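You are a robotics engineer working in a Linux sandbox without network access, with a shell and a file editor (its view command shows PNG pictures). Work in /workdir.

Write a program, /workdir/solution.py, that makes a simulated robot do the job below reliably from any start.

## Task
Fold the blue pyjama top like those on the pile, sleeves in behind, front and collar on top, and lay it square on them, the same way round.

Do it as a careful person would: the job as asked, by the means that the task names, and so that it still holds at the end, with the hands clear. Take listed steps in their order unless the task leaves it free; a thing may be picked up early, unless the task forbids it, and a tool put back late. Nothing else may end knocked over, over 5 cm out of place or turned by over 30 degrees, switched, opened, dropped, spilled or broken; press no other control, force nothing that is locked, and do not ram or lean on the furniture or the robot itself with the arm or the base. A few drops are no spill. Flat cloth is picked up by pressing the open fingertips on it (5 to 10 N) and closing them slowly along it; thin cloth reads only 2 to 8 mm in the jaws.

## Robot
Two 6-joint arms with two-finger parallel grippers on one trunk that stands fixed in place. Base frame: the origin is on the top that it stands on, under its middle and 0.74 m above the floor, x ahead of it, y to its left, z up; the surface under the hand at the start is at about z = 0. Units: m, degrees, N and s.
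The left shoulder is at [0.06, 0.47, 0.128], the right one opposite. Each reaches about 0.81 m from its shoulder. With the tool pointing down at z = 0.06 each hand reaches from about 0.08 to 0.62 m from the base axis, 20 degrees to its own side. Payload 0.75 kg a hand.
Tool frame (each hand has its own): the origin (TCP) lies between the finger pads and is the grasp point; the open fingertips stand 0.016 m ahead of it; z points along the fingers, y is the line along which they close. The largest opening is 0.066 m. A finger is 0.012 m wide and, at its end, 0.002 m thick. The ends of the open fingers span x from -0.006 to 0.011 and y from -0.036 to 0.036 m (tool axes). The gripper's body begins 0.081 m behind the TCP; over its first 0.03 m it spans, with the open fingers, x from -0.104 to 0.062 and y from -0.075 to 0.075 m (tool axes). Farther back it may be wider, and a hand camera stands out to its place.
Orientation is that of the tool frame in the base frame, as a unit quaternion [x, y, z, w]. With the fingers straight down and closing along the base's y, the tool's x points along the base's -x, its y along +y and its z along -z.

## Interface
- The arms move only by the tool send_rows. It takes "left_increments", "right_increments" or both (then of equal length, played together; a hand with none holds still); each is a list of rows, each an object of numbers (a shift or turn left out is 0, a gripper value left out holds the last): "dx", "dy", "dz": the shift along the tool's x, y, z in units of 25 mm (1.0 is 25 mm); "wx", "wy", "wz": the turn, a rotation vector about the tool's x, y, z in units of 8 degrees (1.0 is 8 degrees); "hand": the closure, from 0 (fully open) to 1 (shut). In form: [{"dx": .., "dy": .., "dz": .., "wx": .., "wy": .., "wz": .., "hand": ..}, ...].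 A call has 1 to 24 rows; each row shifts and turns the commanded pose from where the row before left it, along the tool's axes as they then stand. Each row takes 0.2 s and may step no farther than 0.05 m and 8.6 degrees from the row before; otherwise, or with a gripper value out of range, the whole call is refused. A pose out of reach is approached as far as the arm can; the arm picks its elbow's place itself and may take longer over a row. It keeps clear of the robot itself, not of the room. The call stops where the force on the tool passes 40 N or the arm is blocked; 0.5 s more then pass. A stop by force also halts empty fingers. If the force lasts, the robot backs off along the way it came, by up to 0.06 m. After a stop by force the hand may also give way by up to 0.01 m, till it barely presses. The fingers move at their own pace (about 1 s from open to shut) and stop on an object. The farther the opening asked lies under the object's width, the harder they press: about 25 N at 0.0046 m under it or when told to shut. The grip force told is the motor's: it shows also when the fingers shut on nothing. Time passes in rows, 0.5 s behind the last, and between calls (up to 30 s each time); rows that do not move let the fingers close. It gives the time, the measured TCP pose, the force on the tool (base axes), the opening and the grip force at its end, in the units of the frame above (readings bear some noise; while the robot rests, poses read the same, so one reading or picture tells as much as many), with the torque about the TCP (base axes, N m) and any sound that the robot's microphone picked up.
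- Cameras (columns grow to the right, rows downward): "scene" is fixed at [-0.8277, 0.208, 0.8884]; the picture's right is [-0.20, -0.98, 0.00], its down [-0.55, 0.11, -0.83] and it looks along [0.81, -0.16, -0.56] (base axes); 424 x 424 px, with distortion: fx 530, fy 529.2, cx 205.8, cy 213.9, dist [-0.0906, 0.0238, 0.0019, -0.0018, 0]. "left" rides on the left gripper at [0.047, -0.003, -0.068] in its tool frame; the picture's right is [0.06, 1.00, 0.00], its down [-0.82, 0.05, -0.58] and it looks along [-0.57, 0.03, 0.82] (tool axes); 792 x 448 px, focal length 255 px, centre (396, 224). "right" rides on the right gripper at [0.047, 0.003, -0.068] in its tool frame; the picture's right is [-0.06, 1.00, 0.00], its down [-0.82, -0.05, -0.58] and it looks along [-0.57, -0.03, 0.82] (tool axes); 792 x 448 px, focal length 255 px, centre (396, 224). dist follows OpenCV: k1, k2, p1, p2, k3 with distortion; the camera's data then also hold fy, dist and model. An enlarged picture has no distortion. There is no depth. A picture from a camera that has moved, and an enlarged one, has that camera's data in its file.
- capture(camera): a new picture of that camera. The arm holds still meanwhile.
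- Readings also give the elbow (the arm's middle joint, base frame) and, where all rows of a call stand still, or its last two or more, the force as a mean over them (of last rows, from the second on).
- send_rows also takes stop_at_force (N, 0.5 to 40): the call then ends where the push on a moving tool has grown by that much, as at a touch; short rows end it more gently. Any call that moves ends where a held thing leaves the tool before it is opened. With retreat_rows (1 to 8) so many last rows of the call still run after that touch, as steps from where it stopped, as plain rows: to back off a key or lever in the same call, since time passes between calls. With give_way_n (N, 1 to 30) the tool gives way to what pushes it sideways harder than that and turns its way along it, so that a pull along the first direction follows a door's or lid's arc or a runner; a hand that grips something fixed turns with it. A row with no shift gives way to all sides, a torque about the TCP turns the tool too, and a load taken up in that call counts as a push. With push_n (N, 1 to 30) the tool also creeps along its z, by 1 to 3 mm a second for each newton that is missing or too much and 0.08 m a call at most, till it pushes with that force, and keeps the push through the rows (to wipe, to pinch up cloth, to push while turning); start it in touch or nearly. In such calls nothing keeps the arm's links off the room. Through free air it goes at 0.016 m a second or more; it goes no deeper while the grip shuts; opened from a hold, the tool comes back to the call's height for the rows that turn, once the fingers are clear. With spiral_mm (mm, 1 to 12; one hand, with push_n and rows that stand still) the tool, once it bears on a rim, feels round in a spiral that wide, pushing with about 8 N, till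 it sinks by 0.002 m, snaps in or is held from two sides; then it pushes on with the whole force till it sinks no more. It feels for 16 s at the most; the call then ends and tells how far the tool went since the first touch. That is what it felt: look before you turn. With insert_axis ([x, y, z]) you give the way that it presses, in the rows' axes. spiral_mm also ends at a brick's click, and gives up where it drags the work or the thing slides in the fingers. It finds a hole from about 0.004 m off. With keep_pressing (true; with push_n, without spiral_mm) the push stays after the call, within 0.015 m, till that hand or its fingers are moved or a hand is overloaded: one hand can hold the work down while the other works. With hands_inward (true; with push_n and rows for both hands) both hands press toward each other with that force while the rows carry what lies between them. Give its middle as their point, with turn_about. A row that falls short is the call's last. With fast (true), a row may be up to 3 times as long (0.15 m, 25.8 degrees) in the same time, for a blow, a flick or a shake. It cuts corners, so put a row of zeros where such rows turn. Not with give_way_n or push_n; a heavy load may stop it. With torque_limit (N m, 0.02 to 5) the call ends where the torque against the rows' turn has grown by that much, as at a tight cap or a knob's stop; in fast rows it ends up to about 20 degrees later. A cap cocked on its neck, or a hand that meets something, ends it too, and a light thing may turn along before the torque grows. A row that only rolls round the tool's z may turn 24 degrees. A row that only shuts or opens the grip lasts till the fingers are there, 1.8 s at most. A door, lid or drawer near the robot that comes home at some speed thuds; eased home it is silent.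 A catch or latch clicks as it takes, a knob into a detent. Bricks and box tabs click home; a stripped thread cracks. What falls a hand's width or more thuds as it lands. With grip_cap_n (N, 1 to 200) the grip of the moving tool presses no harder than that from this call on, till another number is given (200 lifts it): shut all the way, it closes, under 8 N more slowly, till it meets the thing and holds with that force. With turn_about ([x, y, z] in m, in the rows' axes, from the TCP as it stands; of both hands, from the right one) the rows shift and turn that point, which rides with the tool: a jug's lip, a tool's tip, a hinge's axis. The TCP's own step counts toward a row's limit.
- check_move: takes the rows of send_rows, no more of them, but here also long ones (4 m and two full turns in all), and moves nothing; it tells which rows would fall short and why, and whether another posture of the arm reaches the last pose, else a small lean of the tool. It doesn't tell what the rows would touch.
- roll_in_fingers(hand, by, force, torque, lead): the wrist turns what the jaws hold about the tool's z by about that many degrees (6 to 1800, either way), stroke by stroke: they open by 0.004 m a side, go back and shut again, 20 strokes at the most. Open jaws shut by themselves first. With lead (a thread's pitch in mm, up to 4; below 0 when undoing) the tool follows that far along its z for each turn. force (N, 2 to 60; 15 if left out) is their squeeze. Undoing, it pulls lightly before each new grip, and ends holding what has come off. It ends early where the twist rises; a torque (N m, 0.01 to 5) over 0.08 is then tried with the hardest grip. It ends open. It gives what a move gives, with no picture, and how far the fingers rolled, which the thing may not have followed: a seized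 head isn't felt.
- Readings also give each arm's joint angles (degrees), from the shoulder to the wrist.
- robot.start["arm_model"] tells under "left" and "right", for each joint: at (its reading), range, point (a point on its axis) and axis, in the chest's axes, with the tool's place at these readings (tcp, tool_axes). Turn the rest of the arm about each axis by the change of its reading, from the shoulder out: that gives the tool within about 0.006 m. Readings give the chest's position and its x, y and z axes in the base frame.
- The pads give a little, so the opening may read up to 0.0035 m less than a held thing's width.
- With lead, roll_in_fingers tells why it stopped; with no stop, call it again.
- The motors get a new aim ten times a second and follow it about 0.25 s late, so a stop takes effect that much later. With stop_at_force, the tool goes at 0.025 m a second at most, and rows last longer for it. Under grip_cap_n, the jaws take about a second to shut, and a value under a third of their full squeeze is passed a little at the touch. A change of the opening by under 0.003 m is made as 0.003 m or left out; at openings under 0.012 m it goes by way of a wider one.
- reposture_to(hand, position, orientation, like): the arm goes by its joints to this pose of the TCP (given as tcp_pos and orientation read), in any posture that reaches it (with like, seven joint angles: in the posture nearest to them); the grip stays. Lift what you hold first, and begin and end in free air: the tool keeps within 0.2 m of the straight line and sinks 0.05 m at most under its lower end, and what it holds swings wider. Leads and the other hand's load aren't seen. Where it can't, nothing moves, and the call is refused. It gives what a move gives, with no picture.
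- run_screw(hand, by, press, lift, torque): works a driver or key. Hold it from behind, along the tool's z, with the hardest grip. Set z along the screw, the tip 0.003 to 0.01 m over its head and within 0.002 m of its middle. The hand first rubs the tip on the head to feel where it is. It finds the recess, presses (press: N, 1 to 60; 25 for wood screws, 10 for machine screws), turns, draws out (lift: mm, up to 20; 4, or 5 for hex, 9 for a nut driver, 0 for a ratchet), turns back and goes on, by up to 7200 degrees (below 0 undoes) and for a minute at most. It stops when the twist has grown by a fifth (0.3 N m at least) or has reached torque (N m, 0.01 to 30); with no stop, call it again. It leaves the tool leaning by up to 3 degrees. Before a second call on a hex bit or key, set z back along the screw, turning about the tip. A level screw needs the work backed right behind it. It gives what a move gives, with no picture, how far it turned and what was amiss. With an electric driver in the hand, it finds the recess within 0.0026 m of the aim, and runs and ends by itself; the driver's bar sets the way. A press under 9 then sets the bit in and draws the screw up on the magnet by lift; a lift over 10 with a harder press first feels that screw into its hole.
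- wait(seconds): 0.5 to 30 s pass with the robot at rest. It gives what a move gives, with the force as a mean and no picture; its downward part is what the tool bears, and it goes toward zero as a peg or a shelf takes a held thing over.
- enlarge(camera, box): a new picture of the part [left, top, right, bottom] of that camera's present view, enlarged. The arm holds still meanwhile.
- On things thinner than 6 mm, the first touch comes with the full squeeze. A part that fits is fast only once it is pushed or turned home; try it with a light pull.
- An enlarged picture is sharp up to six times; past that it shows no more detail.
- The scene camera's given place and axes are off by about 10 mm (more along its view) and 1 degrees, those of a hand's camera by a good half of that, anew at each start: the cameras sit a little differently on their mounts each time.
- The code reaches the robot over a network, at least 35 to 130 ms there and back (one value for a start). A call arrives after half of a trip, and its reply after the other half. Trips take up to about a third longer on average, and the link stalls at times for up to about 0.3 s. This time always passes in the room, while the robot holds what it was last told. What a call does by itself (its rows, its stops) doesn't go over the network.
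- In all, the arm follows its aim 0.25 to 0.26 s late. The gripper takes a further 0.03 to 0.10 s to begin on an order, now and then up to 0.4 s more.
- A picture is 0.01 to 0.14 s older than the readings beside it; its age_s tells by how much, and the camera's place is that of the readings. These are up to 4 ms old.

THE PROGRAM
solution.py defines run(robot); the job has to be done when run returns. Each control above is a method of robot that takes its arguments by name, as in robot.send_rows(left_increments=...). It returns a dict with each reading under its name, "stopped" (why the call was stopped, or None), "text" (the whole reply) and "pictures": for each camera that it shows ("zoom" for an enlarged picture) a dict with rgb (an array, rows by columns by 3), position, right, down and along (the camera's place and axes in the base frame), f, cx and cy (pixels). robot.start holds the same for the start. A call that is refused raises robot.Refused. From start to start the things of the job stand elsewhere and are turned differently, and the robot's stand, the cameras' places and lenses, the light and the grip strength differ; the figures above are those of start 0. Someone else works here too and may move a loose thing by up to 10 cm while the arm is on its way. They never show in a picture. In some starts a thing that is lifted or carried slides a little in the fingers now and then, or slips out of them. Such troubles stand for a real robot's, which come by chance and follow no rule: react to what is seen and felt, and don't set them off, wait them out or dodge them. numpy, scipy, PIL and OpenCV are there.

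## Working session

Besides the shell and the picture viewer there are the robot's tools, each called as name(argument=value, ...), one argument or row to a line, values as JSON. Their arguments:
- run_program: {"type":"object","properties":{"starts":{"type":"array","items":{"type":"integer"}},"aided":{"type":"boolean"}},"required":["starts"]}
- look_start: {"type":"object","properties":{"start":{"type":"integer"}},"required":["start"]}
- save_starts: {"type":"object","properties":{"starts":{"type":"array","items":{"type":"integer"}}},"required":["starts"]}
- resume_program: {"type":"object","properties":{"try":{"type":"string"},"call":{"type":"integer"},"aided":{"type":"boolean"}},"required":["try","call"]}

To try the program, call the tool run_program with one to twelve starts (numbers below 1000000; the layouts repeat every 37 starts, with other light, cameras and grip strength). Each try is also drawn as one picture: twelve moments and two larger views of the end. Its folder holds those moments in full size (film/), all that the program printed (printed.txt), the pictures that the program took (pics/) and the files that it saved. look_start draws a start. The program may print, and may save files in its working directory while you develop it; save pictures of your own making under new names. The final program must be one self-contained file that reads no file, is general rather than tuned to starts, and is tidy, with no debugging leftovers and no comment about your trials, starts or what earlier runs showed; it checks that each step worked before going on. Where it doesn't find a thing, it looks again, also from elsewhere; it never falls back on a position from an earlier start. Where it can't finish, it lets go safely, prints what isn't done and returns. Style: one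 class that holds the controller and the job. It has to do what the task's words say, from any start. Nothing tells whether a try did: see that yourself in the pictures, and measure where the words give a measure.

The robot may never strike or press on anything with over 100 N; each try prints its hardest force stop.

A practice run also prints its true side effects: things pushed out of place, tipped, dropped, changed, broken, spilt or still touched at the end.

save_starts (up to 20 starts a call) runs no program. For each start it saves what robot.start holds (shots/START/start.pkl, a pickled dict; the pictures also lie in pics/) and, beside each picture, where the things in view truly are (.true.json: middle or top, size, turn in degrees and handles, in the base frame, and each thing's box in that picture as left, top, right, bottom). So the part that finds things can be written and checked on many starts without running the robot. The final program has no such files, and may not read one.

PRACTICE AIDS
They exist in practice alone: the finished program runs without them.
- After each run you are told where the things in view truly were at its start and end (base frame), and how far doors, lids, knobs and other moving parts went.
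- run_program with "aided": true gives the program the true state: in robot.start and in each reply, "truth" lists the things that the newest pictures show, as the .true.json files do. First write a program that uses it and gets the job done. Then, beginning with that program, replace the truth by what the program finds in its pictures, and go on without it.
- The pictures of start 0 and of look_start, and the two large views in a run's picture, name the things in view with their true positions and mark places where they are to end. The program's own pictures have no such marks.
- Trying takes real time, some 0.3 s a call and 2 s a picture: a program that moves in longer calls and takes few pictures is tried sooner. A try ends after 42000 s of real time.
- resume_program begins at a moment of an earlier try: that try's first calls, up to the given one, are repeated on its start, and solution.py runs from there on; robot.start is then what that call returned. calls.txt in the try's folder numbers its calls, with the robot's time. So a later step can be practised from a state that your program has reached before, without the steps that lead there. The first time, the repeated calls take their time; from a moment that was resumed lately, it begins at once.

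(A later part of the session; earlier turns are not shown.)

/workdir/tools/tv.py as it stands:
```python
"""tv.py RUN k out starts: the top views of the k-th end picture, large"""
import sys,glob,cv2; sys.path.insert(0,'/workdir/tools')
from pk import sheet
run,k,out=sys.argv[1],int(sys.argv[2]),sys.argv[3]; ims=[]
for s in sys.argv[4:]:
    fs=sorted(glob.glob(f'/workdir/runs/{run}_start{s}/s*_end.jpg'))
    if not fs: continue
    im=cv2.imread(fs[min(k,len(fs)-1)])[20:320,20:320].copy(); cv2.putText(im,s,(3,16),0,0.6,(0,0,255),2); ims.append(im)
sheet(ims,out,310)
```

run_program(
  starts=[226,223,227,231,255,263,232,225,238,269,240,246],
  aided=true,
)

```text
start 226: the program ran to its end; ended at 369 s after 304 calls; force stops 0; side effects: pyjama pile was pushed out of place; picture: runs/025_start226/film.png
truly, at the start (base frame, m): blue pyjama top middle [0.194, -0.155, 0.028], its own corners (two of the hem, then the upper outer ends) [[0.165, -0.246, 0.004], [0.163, -0.036, 0.002], [0.203, -0.14, 0.001], [0.217, -0.154, 0.001]], the middle of its top edge [0.127, -0.119, 0.002], 15% lying open; folded pink pyjama top middle [0.132, 0.214, 0.039], turned 82.0 degrees; folded green pyjama top middle [0.122, 0.203, 0.013], turned 79.0 degrees
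truly, at the end (base frame, m): blue pyjama top middle [0.264, 0.247, 0.068], its own corners (two of the hem, then the upper outer ends) [[0.311, 0.258, 0.055], [0.227, 0.311, 0.057], [0.183, 0.168, 0.055], [0.312, 0.134, 0.053]], the middle of its top edge [0.241, 0.125, 0.054], 23% lying open
truly, parts that move: dial turns from 0 (shut) to 355 (open) degrees: 0 at the start, 0 to 0 on the way, 0 at the end

start 223: the program ran to its end; ended at 380 s after 311 calls; force stops 0; side effects: pyjama pile was pushed out of place; picture: runs/025_start223/film.png
truly, at the start (base frame, m): blue pyjama top middle [0.333, -0.177, 0.028], its own corners (two of the hem, then the upper outer ends) [[0.315, -0.271, 0.004], [0.288, -0.063, 0.002], [0.341, -0.161, 0.001], [0.356, -0.173, 0.001]], the middle of its top edge [0.262, -0.15, 0.002], 16% lying open; folded pink pyjama top middle [0.292, 0.268, 0.039], turned 69.0 degrees; folded green pyjama top middle [0.278, 0.261, 0.013], turned 66.0 degrees
truly, at the end (base frame, m): blue pyjama top middle [0.245, 0.217, 0.067], its own corners (two of the hem, then the upper outer ends) [[0.224, 0.24, 0.056], [0.167, 0.249, 0.056], [0.194, 0.155, 0.053], [0.318, 0.124, 0.053]], the middle of its top edge [0.259, 0.104, 0.059], 23% lying open
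truly, parts that move: dial turns from 0 (shut) to 355 (open) degrees: 0 at the start, 0 to 0 on the way, 0 at the end

start 227: the program ran to its end; ended at 384 s after 318 calls; force stops 0; side effects: pyjama pile was pushed out of place; picture: runs/025_start227/film.png
truly, at the start (base frame, m): blue pyjama top middle [0.138, -0.219, 0.028], its own corners (two of the hem, then the upper outer ends) [[0.1, -0.307, 0.004], [0.118, -0.098, 0.002], [0.149, -0.205, 0.001], [0.161, -0.22, 0.001]], the middle of its top edge [0.075, -0.177, 0.002], 16% lying open; folded pink pyjama top middle [0.195, 0.204, 0.039], turned 72.0 degrees; folded green pyjama top middle [0.181, 0.197, 0.013], turned 69.0 degrees
truly, at the end (base frame, m): blue pyjama top middle [0.24, 0.212, 0.066], its own corners (two of the hem, then the upper outer ends) [[0.276, 0.195, 0.057], [0.213, 0.265, 0.056], [0.156, 0.155, 0.055], [0.334, 0.13, 0.053]], the middle of its top edge [0.224, 0.104, 0.059], 24% lying open
truly, parts that move: dial turns from 0 (shut) to 355 (open) degrees: 0 at the start, 0 to 0 on the way, 0 at the end

start 231: the program ran to its end; ended at 272 s after 234 calls; force stops 0; side effects: pyjama pile was pushed out of place; picture: runs/025_start231/film.png
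truly, at the start (base frame, m): blue pyjama top middle [0.273, -0.069, 0.028], its own corners (two of the hem, then the upper outer ends) [[0.263, -0.164, 0.004], [0.219, 0.041, 0.002], [0.279, -0.053, 0.001], [0.296, -0.063, 0.001]], the middle of its top edge [0.2, -0.048, 0.002], 16% lying open; folded pink pyjama top middle [0.197, 0.237, 0.039], turned 111.0 degrees; folded green pyjama top middle [0.208, 0.217, 0.013], turned 108.0 degrees
truly, at the end (base frame, m): blue pyjama top middle [0.245, 0.211, 0.067], its own corners (two of the hem, then the upper outer ends) [[0.315, 0.212, 0.055], [0.217, 0.254, 0.053], [0.173, 0.145, 0.053], [0.284, 0.117, 0.053]], the middle of its top edge [0.231, 0.105, 0.058], 22% lying open; folded pink pyjama top middle [0.246, 0.192, 0.039], turned 176.0 degrees; folded green pyjama top middle [0.258, 0.188, 0.013], turned 173.0 degrees

start 255: the program ran to its end; ended at 370 s after 314 calls; force stops 1, the hardest at 50 N; side effects: pyjama pile was pushed out of place; picture: runs/025_start255/film.png
truly, at the start (base frame, m): blue pyjama top middle [0.142, -0.128, 0.028], its own corners (two of the hem, then the upper outer ends) [[0.104, -0.216, 0.004], [0.122, -0.007, 0.002], [0.152, -0.114, 0.001], [0.165, -0.129, 0.001]], the middle of its top edge [0.079, -0.086, 0.002], 15% lying open
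truly, at the end (base frame, m): blue pyjama top middle [0.239, 0.236, 0.072], its own corners (two of the hem, then the upper outer ends) [[0.276, 0.242, 0.055], [0.155, 0.26, 0.054], [0.195, 0.151, 0.053], [0.306, 0.129, 0.054]], the middle of its top edge [0.24, 0.117, 0.053], 22% lying open
truly, parts that move: dial turns from 0 (shut) to 355 (open) degrees: 0 at the start, 0 to 0 on the way, 0 at the end

start 263: the program ran to its end; ended at 345 s after 296 calls; force stops 0; side effects: pyjama pile was pushed out of place; picture: runs/025_start263/film.png
truly, at the start (base frame, m): blue pyjama top middle [0.194, -0.155, 0.028], its own corners (two of the hem, then the upper outer ends) [[0.165, -0.246, 0.004], [0.163, -0.036, 0.002], [0.203, -0.14, 0.001], [0.217, -0.154, 0.001]], the middle of its top edge [0.127, -0.119, 0.002], 15% lying open; folded pink pyjama top middle [0.132, 0.214, 0.039], turned 82.0 degrees; folded green pyjama top middle [0.122, 0.203, 0.013], turned 79.0 degrees
truly, at the end (base frame, m): blue pyjama top middle [0.26, 0.213, 0.066], its own corners (two of the hem, then the upper outer ends) [[0.283, 0.241, 0.054], [0.248, 0.236, 0.066], [0.182, 0.142, 0.053], [0.355, 0.115, 0.053]], the middle of its top edge [0.255, 0.1, 0.059], 25% lying open
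truly, parts that move: dial turns from 0 (shut) to 355 (open) degrees: 0 at the start, 0 to 0 on the way, 0 at the end

start 232: the program ran to its end; ended at 343 s after 310 calls; force stops 1, the hardest at 40 N; side effects: pyjama pile was pushed out of place; picture: runs/025_start232/film.png
truly, at the start (base frame, m): blue pyjama top middle [0.174, 0.05, 0.028], its own corners (two of the hem, then the upper outer ends) [[0.204, 0.141, 0.004], [0.205, -0.069, 0.002], [0.165, 0.035, 0.001], [0.151, 0.049, 0.001]], the middle of its top edge [0.241, 0.014, 0.002], 16% lying open; dial middle [0.548, -0.64, 0.048], turned to 0.0 degrees (shut 0.0, open 355.0); kitchen timer middle [0.548, -0.64, 0.017], turned -105.0 degrees; folded pink pyjama top middle [0.206, -0.266, 0.039], turned -61.0 degrees; folded green pyjama top middle [0.199, -0.246, 0.013], turned -64.0 degrees
truly, at the end (base frame, m): blue pyjama top middle [0.275, -0.218, 0.067], its own corners (two of the hem, then the upper outer ends) [[0.244, -0.234, 0.054], [0.336, -0.272, 0.053], [0.335, -0.168, 0.056], [0.197, -0.126, 0.056]], the middle of its top edge [0.282, -0.118, 0.067], 22% lying open; dial middle [0.548, -0.64, 0.048], turned to 0.0 degrees (shut 0.0, open 355.0); kitchen timer middle [0.548, -0.64, 0.017], turned -105.0 degrees; folded pink pyjama top middle [0.269, -0.214, 0.039], turned 2.0 degrees
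truly, parts that move: dial turns from 0 (shut) to 355 (open) degrees: 0 at the start, 0 to 0 on the way, 0 at the end

start 225: the program ran to its end; ended at 367 s after 313 calls; force stops 0; side effects: pyjama pile was pushed out of place; picture: runs/025_start225/film.png
truly, at the start (base frame, m): blue pyjama top middle [0.177, 0.206, 0.028], its own corners (two of the hem, then the upper outer ends) [[0.148, 0.297, 0.004], [0.272, 0.127, 0.002], [0.178, 0.188, 0.001], [0.159, 0.191, 0.001]], the middle of its top edge [0.253, 0.215, 0.002], 15% lying open; dial middle [0.548, -0.54, 0.048], turned to 0.0 degrees (shut 0.0, open 355.0); kitchen timer middle [0.548, -0.54, 0.017], turned -105.0 degrees; folded pink pyjama top middle [0.23, -0.298, 0.039], turned -103.0 degrees; folded green pyjama top middle [0.242, -0.288, 0.013], turned -105.0 degrees
truly, at the end (base frame, m): blue pyjama top middle [0.271, -0.217, 0.067], its own corners (two of the hem, then the upper outer ends) [[0.226, -0.176, 0.056], [0.304, -0.269, 0.057], [0.329, -0.147, 0.053], [0.214, -0.132, 0.061]], the middle of its top edge [0.257, -0.117, 0.061], 22% lying open; dial middle [0.548, -0.54, 0.048], turned to 0.0 degrees (shut 0.0, open 355.0); kitchen timer middle [0.548, -0.54, 0.017], turned -105.0 degrees
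truly, parts that move: dial turns from 0 (shut) to 355 (open) degrees: 0 at the start, 0 to 0 on the way, 0 at the end

start 238: the program ran to its end; ended at 356 s after 298 calls; force stops 0; side effects: pyjama pile was pushed out of place; picture: runs/025_start238/film.png
truly, at the start (base frame, m): blue pyjama top middle [0.157, 0.157, 0.028], its own corners (two of the hem, then the upper outer ends) [[0.205, 0.239, 0.004], [0.162, 0.034, 0.002], [0.145, 0.144, 0.001], [0.134, 0.16, 0.001]], the middle of its top edge [0.215, 0.107, 0.002], 16% lying open; dial middle [0.548, -0.54, 0.048], turned to 0.0 degrees (shut 0.0, open 355.0); kitchen timer middle [0.548, -0.54, 0.017], turned -105.0 degrees; folded pink pyjama top middle [0.234, -0.289, 0.039], turned -92.0 degrees; folded green pyjama top middle [0.24, -0.276, 0.013], turned -95.0 degrees
truly, at the end (base frame, m): blue pyjama top middle [0.265, -0.21, 0.067], its own corners (two of the hem, then the upper outer ends) [[0.214, -0.142, 0.055], [0.266, -0.249, 0.053], [0.337, -0.151, 0.053], [0.187, -0.108, 0.057]], the middle of its top edge [0.292, -0.107, 0.067], 23% lying open; dial middle [0.548, -0.54, 0.048], turned to 0.0 degrees (shut 0.0, open 355.0); kitchen timer middle [0.548, -0.54, 0.017], turned -105.0 degrees
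truly, parts that move: dial turns from 0 (shut) to 355 (open) degrees: 0 at the start, 0 to 0 on the way, 0 at the end

start 269: the program ran to its end; ended at 363 s after 304 calls; force stops 0; side effects: pyjama pile was pushed out of place; picture: runs/025_start269/film.png
truly, at the start (base frame, m): blue pyjama top middle [0.174, 0.05, 0.028], its own corners (two of the hem, then the upper outer ends) [[0.204, 0.141, 0.004], [0.205, -0.069, 0.002], [0.165, 0.035, 0.001], [0.151, 0.049, 0.001]], the middle of its top edge [0.241, 0.014, 0.002], 16% lying open; dial middle [0.548, -0.64, 0.048], turned to 0.0 degrees (shut 0.0, open 355.0); kitchen timer middle [0.548, -0.64, 0.017], turned -105.0 degrees; folded pink pyjama top middle [0.206, -0.266, 0.039], turned -61.0 degrees; folded green pyjama top middle [0.199, -0.246, 0.013], turned -64.0 degrees
truly, at the end (base frame, m): blue pyjama top middle [0.281, -0.222, 0.066], its own corners (two of the hem, then the upper outer ends) [[0.284, -0.131, 0.056], [0.312, -0.279, 0.054], [0.342, -0.164, 0.063], [0.225, -0.122, 0.053]], the middle of its top edge [0.288, -0.121, 0.063], 22% lying open; dial middle [0.548, -0.64, 0.048], turned to 0.0 degrees (shut 0.0, open 355.0); kitchen timer middle [0.548, -0.64, 0.017], turned -105.0 degrees
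truly, parts that move: dial turns from 0 (shut) to 355 (open) degrees: 0 at the start, 0 to 0 on the way, 0 at the end

start 240: the program ran to its end; ended at 359 s after 314 calls; force stops 0; side effects: pyjama pile was pushed out of place; picture: runs/025_start240/film.png
truly, at the start (base frame, m): blue pyjama top middle [0.151, 0.181, 0.028], its own corners (two of the hem, then the upper outer ends) [[0.16, 0.276, 0.004], [0.206, 0.072, 0.002], [0.145, 0.165, 0.001], [0.128, 0.175, 0.001]], the middle of its top edge [0.224, 0.16, 0.002], 15% lying open; dial middle [0.548, -0.54, 0.048], turned to 0.0 degrees (shut 0.0, open 355.0); kitchen timer middle [0.548, -0.54, 0.017], turned -105.0 degrees; folded pink pyjama top middle [0.138, -0.242, 0.039], turned -75.0 degrees; folded green pyjama top middle [0.129, -0.223, 0.013], turned -78.0 degrees
truly, at the end (base frame, m): blue pyjama top middle [0.265, -0.212, 0.066], its own corners (two of the hem, then the upper outer ends) [[0.213, -0.152, 0.056], [0.307, -0.282, 0.055], [0.346, -0.158, 0.053], [0.18, -0.113, 0.065]], the middle of its top edge [0.283, -0.105, 0.063], 24% lying open; dial middle [0.548, -0.54, 0.048], turned to 0.0 degrees (shut 0.0, open 355.0); kitchen timer middle [0.548, -0.54, 0.017], turned -105.0 degrees
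truly, parts that move: dial turns from 0 (shut) to 355 (open) degrees: 0 at the start, 0 to 0 on the way, 0 at the end

start 246: the program ran to its end; ended at 355 s after 312 calls; force stops 0; side effects: pyjama pile was pushed out of place; picture: runs/025_start246/film.png
truly, at the start (base frame, m): blue pyjama top middle [0.176, 0.076, 0.028], its own corners (two of the hem, then the upper outer ends) [[0.178, 0.172, 0.004], [0.24, -0.028, 0.002], [0.171, 0.06, 0.001], [0.154, 0.068, 0.001]], the middle of its top edge [0.25, 0.061, 0.002], 15% lying open; dial middle [0.548, -0.64, 0.048], turned to 0.0 degrees (shut 0.0, open 355.0); kitchen timer middle [0.548, -0.64, 0.017], turned -105.0 degrees; folded pink pyjama top middle [0.255, -0.26, 0.039], turned -111.0 degrees; folded green pyjama top middle [0.269, -0.253, 0.013], turned -114.0 degrees
truly, at the end (base frame, m): blue pyjama top middle [0.258, -0.217, 0.067], its own corners (two of the hem, then the upper outer ends) [[0.238, -0.203, 0.054], [0.266, -0.247, 0.067], [0.319, -0.147, 0.053], [0.169, -0.125, 0.061]], the middle of its top edge [0.272, -0.105, 0.05], 22% lying open; dial middle [0.548, -0.64, 0.048], turned to 0.0 degrees (shut 0.0, open 355.0); kitchen timer middle [0.548, -0.64, 0.017], turned -105.0 degrees
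truly, parts that move: dial turns from 0 (shut) to 355 (open) degrees: 0 at the start, 0 to 0 on the way, 0 at the end
```

```bash
cd /workdir; S="226 231 232 269 223 255 225 240 227 263 238 246"; python3 tools/tv.py 025 0 a $S; python3 tools/tv.py 025 1 b $S; for s in $S; do echo "== $s"; grep -E "^(RESULT|   sides|TUCK|NEAT|      tips)|stopped|force" runs/025_start$s/log.txt | sed -E 's/ +/ /g; s/ open .*//; s/RESULT //' | cut -c1-250; done
```

```text
== 226
corners [[-106, 91], [-71, -120], [97, -95], [61, 100]] own [[-49, -47], [40, -90], [69, 55], [-65, 88], [9, 93]] centre [[-4, -33]] 0.068 top 0.102
 sides [(26, 110, 102), (58, 104, 91), (-20, 107, 104), (-14, 122, 112)] pile [ 0.257 0.216 174. ] seen [ 0.253 0.222 175.277]
TUCK [1. 0.058 0.104 0.091]
 tips [(-59, 121, 44), (-55, 108, 25), (-54, 107, 49), (-56, 103, 58), (-55, 92, 59), (-56, 80, 59), (-55, 70, 58), (-59, 119, 71)] lean 45.0
 sides [(28, 110, 102), (66, 101, 90), (-18, 107, 105), (-12, 122, 112)] pile [ 0.257 0.216 174. ] seen [ 0.253 0.222 175.277]
TUCK [ 3. -0.012 0.122 0.105]
 tips [(-7, -155, 47), (-5, -126, 39), (0, -122, 52), (-2, -116, 55), (-4, -110, 57), (-6, -103, 57), (-7, -97, 57), (-6, -149, 63)] lean 50.0
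 sides [(28, 110, 102), (54, 101, 89), (-18, 107, 105), (-74, 117, 106)] pile [ 0.257 0.216 174. ] seen [ 0.253 0.222 175.277]
TUCK [ 3. -0.074 0.117 0.105]
 tips [(-69, -151, 46), (-68, -127, 40), (-64, -125, 52), (-63, -118, 54), (-64, -110, 55), (-67, -105, 57), (-68, -97, 57), (-67, -145, 62)] lean 50.0
 sides [(28, 110, 102), (64, 101, 90), (-6, 108, 105), (2, 114, 107)] pile [ 0.257 0.216 174. ] seen [ 0.253 0.222 175.277]
NEAT True
corners [[-73, -111], [96, -96], [105, 61], [-101, 90]] own [[-49, -47], [40, -91], [69, 55], [-63, 76], [6, 92]] centre [[-4, -32]] 0.068 top 0.103
== 231
corners [[-81, -94], [90, -102], [111, 84], [-88, 96]] own [[-67, -25], [33, -60], [70, 52], [-43, 72], [9, 88]] centre [[2, -19]] 0.067 top 0.096
 sides [(36, 112, 104), (42, 100, 91), (-26, 94, 92), (82, 100, 95)] pile [ 0.246 0.192 176. ] seen [ 0.247 0.197 178.005]
NEAT True
== 232
 #203 send_rows ['fast']: stopped in row 3 (right hand): the force on the tool passed its limit at 40 N (the readings are from after the stop) (hand on the other arm); the commanded pose is now the measured one
corners [[-79, -74], [91, -92], [113, 92], [-100, 103]] own [[-26, -19], [65, -60], [68, 44], [-71, 101], [17, 95]] centre [[6, -3]] 0.067 top 0.094
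 sides [(56, 120, 111), (74, 118, 101), (-80, 98, 82), (66, 91, 81)] pile [ 0.269 -0.214 2. ] seen [ 0.263 -0.218 1.167]
TUCK [1. 0.074 0.118 0.101]
 tips [(-75, 147, 38), (-81, 115, 22), (-80, 111, 50), (-78, 109, 54), (-78, 99, 55), (-79, 90, 56), (-78, 83, 57), (-75, 137, 70)] lean 35.0
 sides [(56, 122, 111), (22, 115, 100), (-74, 100, 81), (68, 91, 81)] pile [ 0.269 -0.214 2. ] seen [ 0.263 -0.218 1.167]
TUCK [1. 0.022 0.115 0.1 ]
 tips [(-25, 143, 39), (-28, 113, 21), (-29, 110, 50), (-26, 108, 55), (-26, 99, 56), (-26, 90, 56), (-27, 82, 56), (-23, 132, 72)] lean 40.0
 sides [(58, 122, 111), (20, 117, 100), (-74, 100, 81), (66, 91, 81)] pile [ 0.269 -0.214 2. ] seen [ 0.263 -0.218 1.167]
TUCK [1. 0.02 0.117 0.1 ]
 tips [(-23, 145, 39), (-25, 113, 20), (-25, 110, 51), (-24, 108, 55), (-25, 99, 55), (-25, 89, 56), (-25, 82, 56), (-21, 135, 72)] lean 40.0
 sides [(58, 122, 112), (18, 117, 100), (-74, 100, 81), (68, 91, 81)] pile [ 0.269 -0.214 2. ] seen [ 0.263 -0.218 1.167]
NEAT False
corners [[-79, -75], [92, -92], [113, 92], [-100, 100]] own [[-26, -19], [65, -60], [68, 44], [-69, 90], [16, 95]] centre [[6, -4]] 0.067 top 0.095
== 269
corners [[-91, 99], [-51, -118], [94, -102], [109, 91]] own [[14, 84], [39, -67], [71, 48], [-45, 96], [20, 93]] centre [[9, -9]] 0.066 top 0.095
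 sides [(66, 123, 107), (28, 112, 94), (-80, 91, 79), (-42, 116, 98)] pile [ 0.272 -0.213 1. ] seen [ 0.267 -0.216 0.148]
TUCK [1. 0.028 0.112 0.094]
 tips [(-29, 129, 44), (-32, 111, 20), (-33, 110, 49), (-32, 110, 55), (-32, 99, 58), (-31, 90, 57), (-32, 83, 56), (-28, 131, 70)] lean 25.0
 sides [(66, 123, 107), (26, 108, 92), (-72, 91, 79), (-44, 117, 98)] pile [ 0.272 -0.213 1. ] seen [ 0.267 -0.216 0.148]
TUCK [ 3. -0.044 0.117 0.098]
 tips [(-51, -149, 43), (-54, -125, 36), (-52, -122, 53), (-52, -115, 55), (-49, -108, 59), (-48, -100, 58), (-49, -93, 57), (-47, -141, 59)] lean 25.0
 sides [(64, 123, 109), (28, 106, 92), (-62, 89, 79), (-42, 116, 98)] pile [ 0.272 -0.213 1. ] seen [ 0.267 -0.216 0.148]
TUCK [ 3. -0.042 0.116 0.098]
 tips [(-47, -149, 45), (-49, -123, 37), (-53, -122, 51), (-52, -115, 55), (-48, -107, 59), (-48, -100, 57), (-48, -94, 56), (-43, -138, 59)] lean 25.0
 sides [(64, 123, 109), (26, 108, 92), (-74, 91, 79), (-44, 116, 98)] pile [ 0.272 -0.213 1. ] seen [ 0.267 -0.216 0.148]
NEAT False
corners [[-91, 97], [-52, -115], [94, -102], [108, 92]] own [[13, 82], [39, -67], [71, 48], [-45, 92], [18, 92]] centre [[9, -9]] 0.066 top 0.095
== 223
corners [[-96, 101], [-75, -99], [94, -99], [102, 92]] own [[15, -52], [72, -67], [57, 29], [-60, 78], [2, 90]] centre [[-1, -28]] 0.066 top 0.096
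 sides [(36, 106, 101), (46, 111, 95), (-70, 108, 97), (-12, 130, 96)] pile [ 0.246 0.193 -171. ] seen [ 0.242 0.199 -170.348]
TUCK [ 3. -0.012 0.13 0.096]
 tips [(-17, -162, 45), (-6, -128, 36), (-7, -127, 52), (-7, -117, 57), (-9, -111, 57), (-9, -104, 56), (-10, -95, 56), (-11, -157, 59)] lean 25.0
 sides [(38, 106, 102), (48, 111, 96), (-70, 108, 98), (-12, 114, 93)] pile [ 0.246 0.193 -171. ] seen [ 0.242 0.199 -170.348]
TUCK [ 3. -0.012 0.114 0.093]
 tips [(-15, -146, 43), (-9, -128, 38), (-5, -127, 52), (-8, -117, 59), (-9, -109, 57), (-9, -100, 55), (-8, -92, 56), (-11, -142, 57)] lean 25.0
 sides [(38, 106, 101), (50, 111, 95), (-68, 107, 98), (-18, 110, 92)] pile [ 0.246 0.193 -171. ] seen [ 0.242 0.199 -170.348]
TUCK [ 3. -0.018 0.11 0.092]
 tips [(-20, -144, 46), (-16, -127, 37), (-13, -128, 51), (-13, -117, 57), (-15, -107, 58), (-14, -101, 57), (-13, -91, 56), (-17, -137, 58)] lean 25.0
 sides [(36, 106, 101), (48, 111, 96), (-70, 108, 99), (-20, 109, 92)] pile [ 0.246 0.193 -171. ] seen [ 0.242 0.199 -170.348]
NEAT False
corners [[-97, 101], [-83, -87], [91, -99], [102, 92]] own [[14, -50], [69, -68], [57, 29], [-60, 79], [1, 90]] centre [[-3, -24]] 0.067 top 0.098
== 255
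 #195 send_rows ['push_n']: stopped in row 8 (right hand): the force on the tool passed its limit at 50 N (the readings are from after the stop); the commanded pose is now the measured one
corners [[-101, 80], [-71, -130], [101, -92], [51, 98]] own [[-45, -38], [75, -64], [42, 47], [-68, 76], [-1, 82]] centre [[-8, -38]] 0.072 top 0.11
 sides [(-52, 104, 97), (76, 94, 85), (-62, 108, 97), (-68, 125, 104)] pile [ 0.234 0.201 -176. ] seen [ 0.228 0.205 -175.831]
TUCK [ 3. -0.068 0.125 0.104]
 tips [(-64, -151, 40), (-61, -121, 36), (-55, -121, 52), (-61, -117, 57), (-60, -108, 57), (-62, -101, 58), (-63, -93, 58), (-64, -152, 61)] lean 50.0
 sides [(-42, 103, 97), (60, 93, 86), (-70, 105, 95), (-66, 112, 103)] pile [ 0.234 0.201 -176. ] seen [ 0.228 0.205 -175.831]
TUCK [ 3. -0.066 0.112 0.103]
 tips [(-61, -139, 40), (-60, -122, 38), (-54, -121, 52), (-57, -116, 56), (-59, -108, 57), (-60, -100, 57), (-60, -94, 57), (-60, -138, 59)] lean 50.0
 sides [(-40, 102, 97), (60, 93, 86), (-70, 105, 95), (-36, 108, 104)] pile [ 0.234 0.201 -176. ] seen [ 0.228 0.205 -175.831]
NEAT True
corners [[-102, 80], [-80, -116], [97, -95], [87, 69]] own [[-45, -38], [75, -64], [42, 47], [-67, 77], [0, 84]] centre [[-7, -35]] 0.072 top 0.112
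== 225
corners [[-88, 96], [-48, -121], [96, -97], [108, 92]] own [[-37, 34], [29, -68], [69, 50], [-44, 79], [1, 88]] centre [[2, -13]] 0.067 top 0.096
 sides [(64, 119, 107), (38, 109, 95), (-70, 90, 76), (-34, 118, 100)] pile [ 0.267 -0.205 7. ] seen [ 0.266 -0.206 6.49 ]
TUCK [ 3. -0.034 0.118 0.1 ]
 tips [(-33, -145, 47), (-34, -121, 39), (-42, -120, 50), (-36, -113, 57), (-37, -107, 57), (-35, -100, 57), (-35, -94, 56), (-31, -141, 59)] lean 25.0
 sides [(68, 120, 107), (38, 109, 94), (-70, 89, 76), (-18, 116, 101)] pile [ 0.267 -0.205 7. ] seen [ 0.266 -0.206 6.49 ]
TUCK [ 3. -0.018 0.116 0.101]
 tips [(-18, -144, 46), (-18, -120, 39), (-25, -120, 51), (-21, -114, 56), (-20, -107, 58), (-20, -101, 58), (-19, -96, 56), (-17, -139, 58)] lean 25.0
 sides [(64, 119, 107), (36, 109, 94), (-70, 90, 76), (-20, 117, 100)] pile [ 0.267 -0.205 7. ] seen [ 0.266 -0.206 6.49 ]
TUCK [ 3. -0.02 0.117 0.1 ]
 tips [(-20, -146, 46), (-20, -121, 41), (-27, -120, 50), (-24, -113, 55), (-22, -106, 57), (-21, -100, 58), (-21, -94, 58), (-19, -140, 57)] lean 25.0
 sides [(68, 120, 107), (44, 109, 95), (-70, 90, 76), (-12, 113, 95)] pile [ 0.267 -0.205 7. ] seen [ 0.266 -0.206 6.49 ]
NEAT False
corners [[-88, 96], [-44, -114], [96, -97], [108, 92]] own [[-37, 34], [29, -68], [69, 50], [-44, 79], [1, 89]] centre [[3, -12]] 0.067 top 0.097
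== 240
corners [[-110, 102], [-58, -108], [99, -102], [90, 98]] own [[-54, 55], [37, -78], [78, 46], [-89, 109], [18, 102]] centre [[-4, -7]] 0.065 top 0.094
 sides [(50, 113, 108), (88, 121, 102), (-96, 104, 91), (-20, 114, 96)] pile [ 0.269 -0.205 1. ] seen [ 0.265 -0.206 1.572]
TUCK [1. 0.088 0.121 0.102]
 tips [(-91, 139, 42), (-93, 112, 23), (-94, 113, 53), (-94, 110, 59), (-95, 101, 59), (-93, 93, 58), (-94, 85, 58), (-91, 141, 70)] lean 35.0
 sides [(52, 113, 109), (26, 115, 102), (-92, 106, 91), (-22, 114, 96)] pile [ 0.269 -0.205 1. ] seen [ 0.265 -0.206 1.572]
TUCK [ 3. -0.022 0.114 0.096]
 tips [(-21, -146, 45), (-25, -122, 40), (-29, -118, 54), (-29, -110, 56), (-26, -101, 57), (-24, -91, 58), (-24, -83, 58), (-24, -136, 61)] lean 50.0
 sides [(54, 113, 108), (44, 115, 102), (-92, 106, 91), (8, 102, 94)] pile [ 0.269 -0.205 1. ] seen [ 0.265 -0.206 1.572]
TUCK [1. 0.044 0.115 0.102]
 tips [(-47, 134, 43), (-49, 113, 24), (-49, 114, 51), (-50, 110, 59), (-50, 101, 59), (-50, 94, 59), (-49, 85, 58), (-47, 135, 71)] lean 40.0
 sides [(54, 113, 108), (30, 111, 100), (-82, 104, 92), (10, 102, 94)] pile [ 0.269 -0.205 1. ] seen [ 0.265 -0.206 1.572]
NEAT True
corners [[-107, 93], [-80, -86], [99, -102], [89, 98]] own [[-55, 54], [37, -78], [78, 46], [-87, 94], [16, 100]] centre [[-4, -7]] 0.066 top 0.094
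== 227
corners [[-98, 112], [-110, -76], [97, -93], [111, 90]] own [[-40, 8], [13, -67], [83, 37], [-92, 84], [22, 95]] centre [[-6, -13]] 0.065 top 0.09
 sides [(54, 116, 105), (82, 112, 99), (0, 116, 114), (-22, 112, 91)] pile [ 0.235 0.199 -175. ] seen [ 0.237 0.208 -173.121]
TUCK [ 3. -0.022 0.112 0.091]
 tips [(-24, -148, 47), (-23, -130, 39), (-16, -127, 54), (-19, -118, 58), (-22, -107, 59), (-22, -96, 58), (-23, -87, 57), (-25, -142, 58)] lean 50.0
 sides [(54, 116, 104), (82, 112, 99), (-2, 117, 115), (-44, 106, 90)] pile [ 0.235 0.199 -175. ] seen [ 0.237 0.208 -173.121]
TUCK [ 3. -0.044 0.106 0.09 ]
 tips [(-47, -144, 49), (-45, -130, 40), (-38, -129, 53), (-41, -117, 56), (-42, -107, 57), (-45, -97, 58), (-46, -86, 57), (-47, -139, 60)] lean 50.0
 sides [(58, 116, 104), (82, 112, 99), (2, 117, 114), (-10, 96, 88)] pile [ 0.235 0.199 -175. ] seen [ 0.237 0.208 -173.121]
TUCK [1. 0.082 0.112 0.099]
 tips [(-93, 122, 43), (-88, 103, 23), (-88, 104, 50), (-89, 98, 59), (-88, 90, 59), (-87, 81, 58), (-86, 72, 60), (-93, 121, 71)] lean 25.0
 sides [(50, 116, 104), (34, 107, 98), (-34, 119, 115), (-12, 96, 88)] pile [ 0.235 0.199 -175. ] seen [ 0.237 0.208 -173.121]
NEAT True
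corners [[-111, 89], [-109, -76], [97, -93], [110, 91]] own [[-40, 8], [16, -68], [83, 37], [-93, 77], [19, 94]] centre [[-6, -13]] 0.066 top 0.09
== 263
corners [[-117, 88], [-92, -78], [102, -98], [108, 94]] own [[-23, -43], [12, -41], [83, 50], [-89, 87], [13, 95]] centre [[1, -17]] 0.066 top 0.096
 sides [(8, 113, 110), (56, 113, 100), (-70, 117, 107), (-14, 98, 91)] pile [ 0.262 0.196 -177. ] seen [ 0.257 0.202 -176.476]
TUCK [1. 0.056 0.113 0.1 ]
 tips [(-50, 128, 48), (-50, 107, 21), (-52, 110, 48), (-53, 108, 57), (-52, 99, 57), (-53, 93, 58), (-52, 85, 56), (-55, 132, 74)] lean 25.0
 sides [(4, 113, 111), (48, 110, 99), (-70, 117, 107), (-16, 99, 91)] pile [ 0.262 0.197 -177. ] seen [ 0.257 0.202 -176.476]
TUCK [1. 0.048 0.11 0.099]
 tips [(-43, 127, 45), (-42, 109, 20), (-42, 110, 50), (-45, 107, 58), (-45, 99, 59), (-44, 91, 57), (-45, 85, 57), (-47, 126, 71)] lean 25.0
 sides [(6, 113, 110), (38, 112, 99), (-68, 117, 108), (-18, 99, 91)] pile [ 0.262 0.197 -177. ] seen [ 0.257 0.202 -176.476]
TUCK [1. 0.038 0.112 0.099]
 tips [(-34, 131, 46), (-33, 109, 20), (-33, 108, 48), (-33, 109, 57), (-33, 99, 58), (-32, 92, 58), (-35, 85, 57), (-40, 129, 70)] lean 25.0
 sides [(0, 113, 110), (42, 115, 99), (-66, 117, 108), (-22, 99, 91)] pile [ 0.262 0.197 -177. ] seen [ 0.257 0.202 -176.476]
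NEAT False
corners [[-114, 89], [-92, -78], [102, -97], [107, 97]] own [[-23, -43], [12, -40], [83, 51], [-89, 87], [12, 97]] centre [[1, -16]] 0.066 top 0.096
== 238
corners [[-97, 119], [-67, -94], [90, -98], [100, 90]] own [[-45, 76], [-2, -36], [76, 57], [-73, 114], [36, 104]] centre [[1, 3]] 0.067 top 0.095
 sides [(58, 120, 113), (46, 119, 109), (-96, 94, 77), (-20, 95, 90)] pile [ 0.265 -0.213 4. ] seen [ 0.264 -0.219 3.622]
TUCK [1. 0.046 0.119 0.105]
 tips [(-41, 134, 44), (-47, 109, 23), (-47, 110, 52), (-46, 107, 57), (-46, 99, 59), (-46, 91, 59), (-47, 84, 59), (-43, 135, 71)] lean 35.0
 sides [(58, 120, 113), (60, 122, 109), (-90, 94, 77), (-18, 95, 90)] pile [ 0.265 -0.213 4. ] seen [ 0.264 -0.219 3.622]
TUCK [1. 0.06 0.122 0.105]
 tips [(-55, 138, 44), (-61, 109, 24), (-62, 110, 52), (-61, 106, 58), (-60, 99, 59), (-60, 91, 58), (-61, 84, 58), (-57, 139, 71)] lean 35.0
 sides [(60, 120, 113), (76, 120, 109), (-92, 96, 76), (-20, 95, 90)] pile [ 0.265 -0.213 4. ] seen [ 0.264 -0.219 3.622]
TUCK [1. 0.076 0.12 0.105]
 tips [(-70, 135, 44), (-77, 109, 24), (-78, 110, 53), (-77, 108, 58), (-76, 99, 59), (-76, 91, 59), (-77, 84, 58), (-73, 137, 70)] lean 35.0
 sides [(62, 122, 113), (50, 117, 109), (-90, 97, 76), (-18, 95, 90)] pile [ 0.265 -0.213 4. ] seen [ 0.264 -0.219 3.622]
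NEAT True
corners [[-97, 109], [-66, -94], [91, -98], [100, 90]] own [[-46, 74], [-2, -36], [76, 57], [-70, 110], [34, 104]] centre [[0, 3]] 0.067 top 0.095
== 246
corners [[-102, 92], [-85, -77], [102, -94], [104, 98]] own [[-17, 4], [9, -45], [67, 55], [-75, 88], [23, 99]] centre [[2, -11]] 0.067 top 0.096
 sides [(62, 120, 112), (74, 114, 93), (-78, 101, 88), (-22, 116, 89)] pile [ 0.255 -0.206 3. ] seen [ 0.254 -0.207 3.511]
TUCK [ 3. -0.022 0.116 0.089]
 tips [(-19, -143, 48), (-20, -121, 40), (-24, -119, 50), (-25, -111, 54), (-24, -102, 58), (-23, -93, 59), (-22, -84, 57), (-17, -137, 60)] lean 25.0
 sides [(62, 120, 110), (74, 114, 93), (-76, 101, 88), (16, 94, 87)] pile [ 0.255 -0.206 3. ] seen [ 0.254 -0.207 3.511]
TUCK [1. 0.074 0.114 0.093]
 tips [(-69, 136, 44), (-76, 113, 23), (-77, 113, 51), (-77, 111, 57), (-77, 101, 57), (-76, 91, 57), (-76, 82, 57), (-73, 134, 69)] lean 25.0
 sides [(62, 120, 112), (56, 110, 94), (-72, 104, 88), (16, 94, 88)] pile [ 0.255 -0.206 3. ] seen [ 0.254 -0.207 3.511]
TUCK [1. 0.056 0.11 0.094]
 tips [(-52, 132, 42), (-58, 114, 23), (-59, 113, 52), (-59, 110, 58), (-59, 101, 58), (-59, 92, 57), (-58, 83, 57), (-55, 131, 68)] lean 25.0
 sides [(62, 120, 111), (38, 109, 95), (-74, 105, 88), (18, 94, 88)] pile [ 0.255 -0.206 3. ] seen [ 0.254 -0.207 3.511]
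NEAT True
corners [[-105, 88], [-85, -76], [102, -93], [103, 99]] own [[-17, 4], [9, -42], [67, 56], [-82, 85], [22, 100]] centre [[2, -11]] 0.067 top 0.097
```

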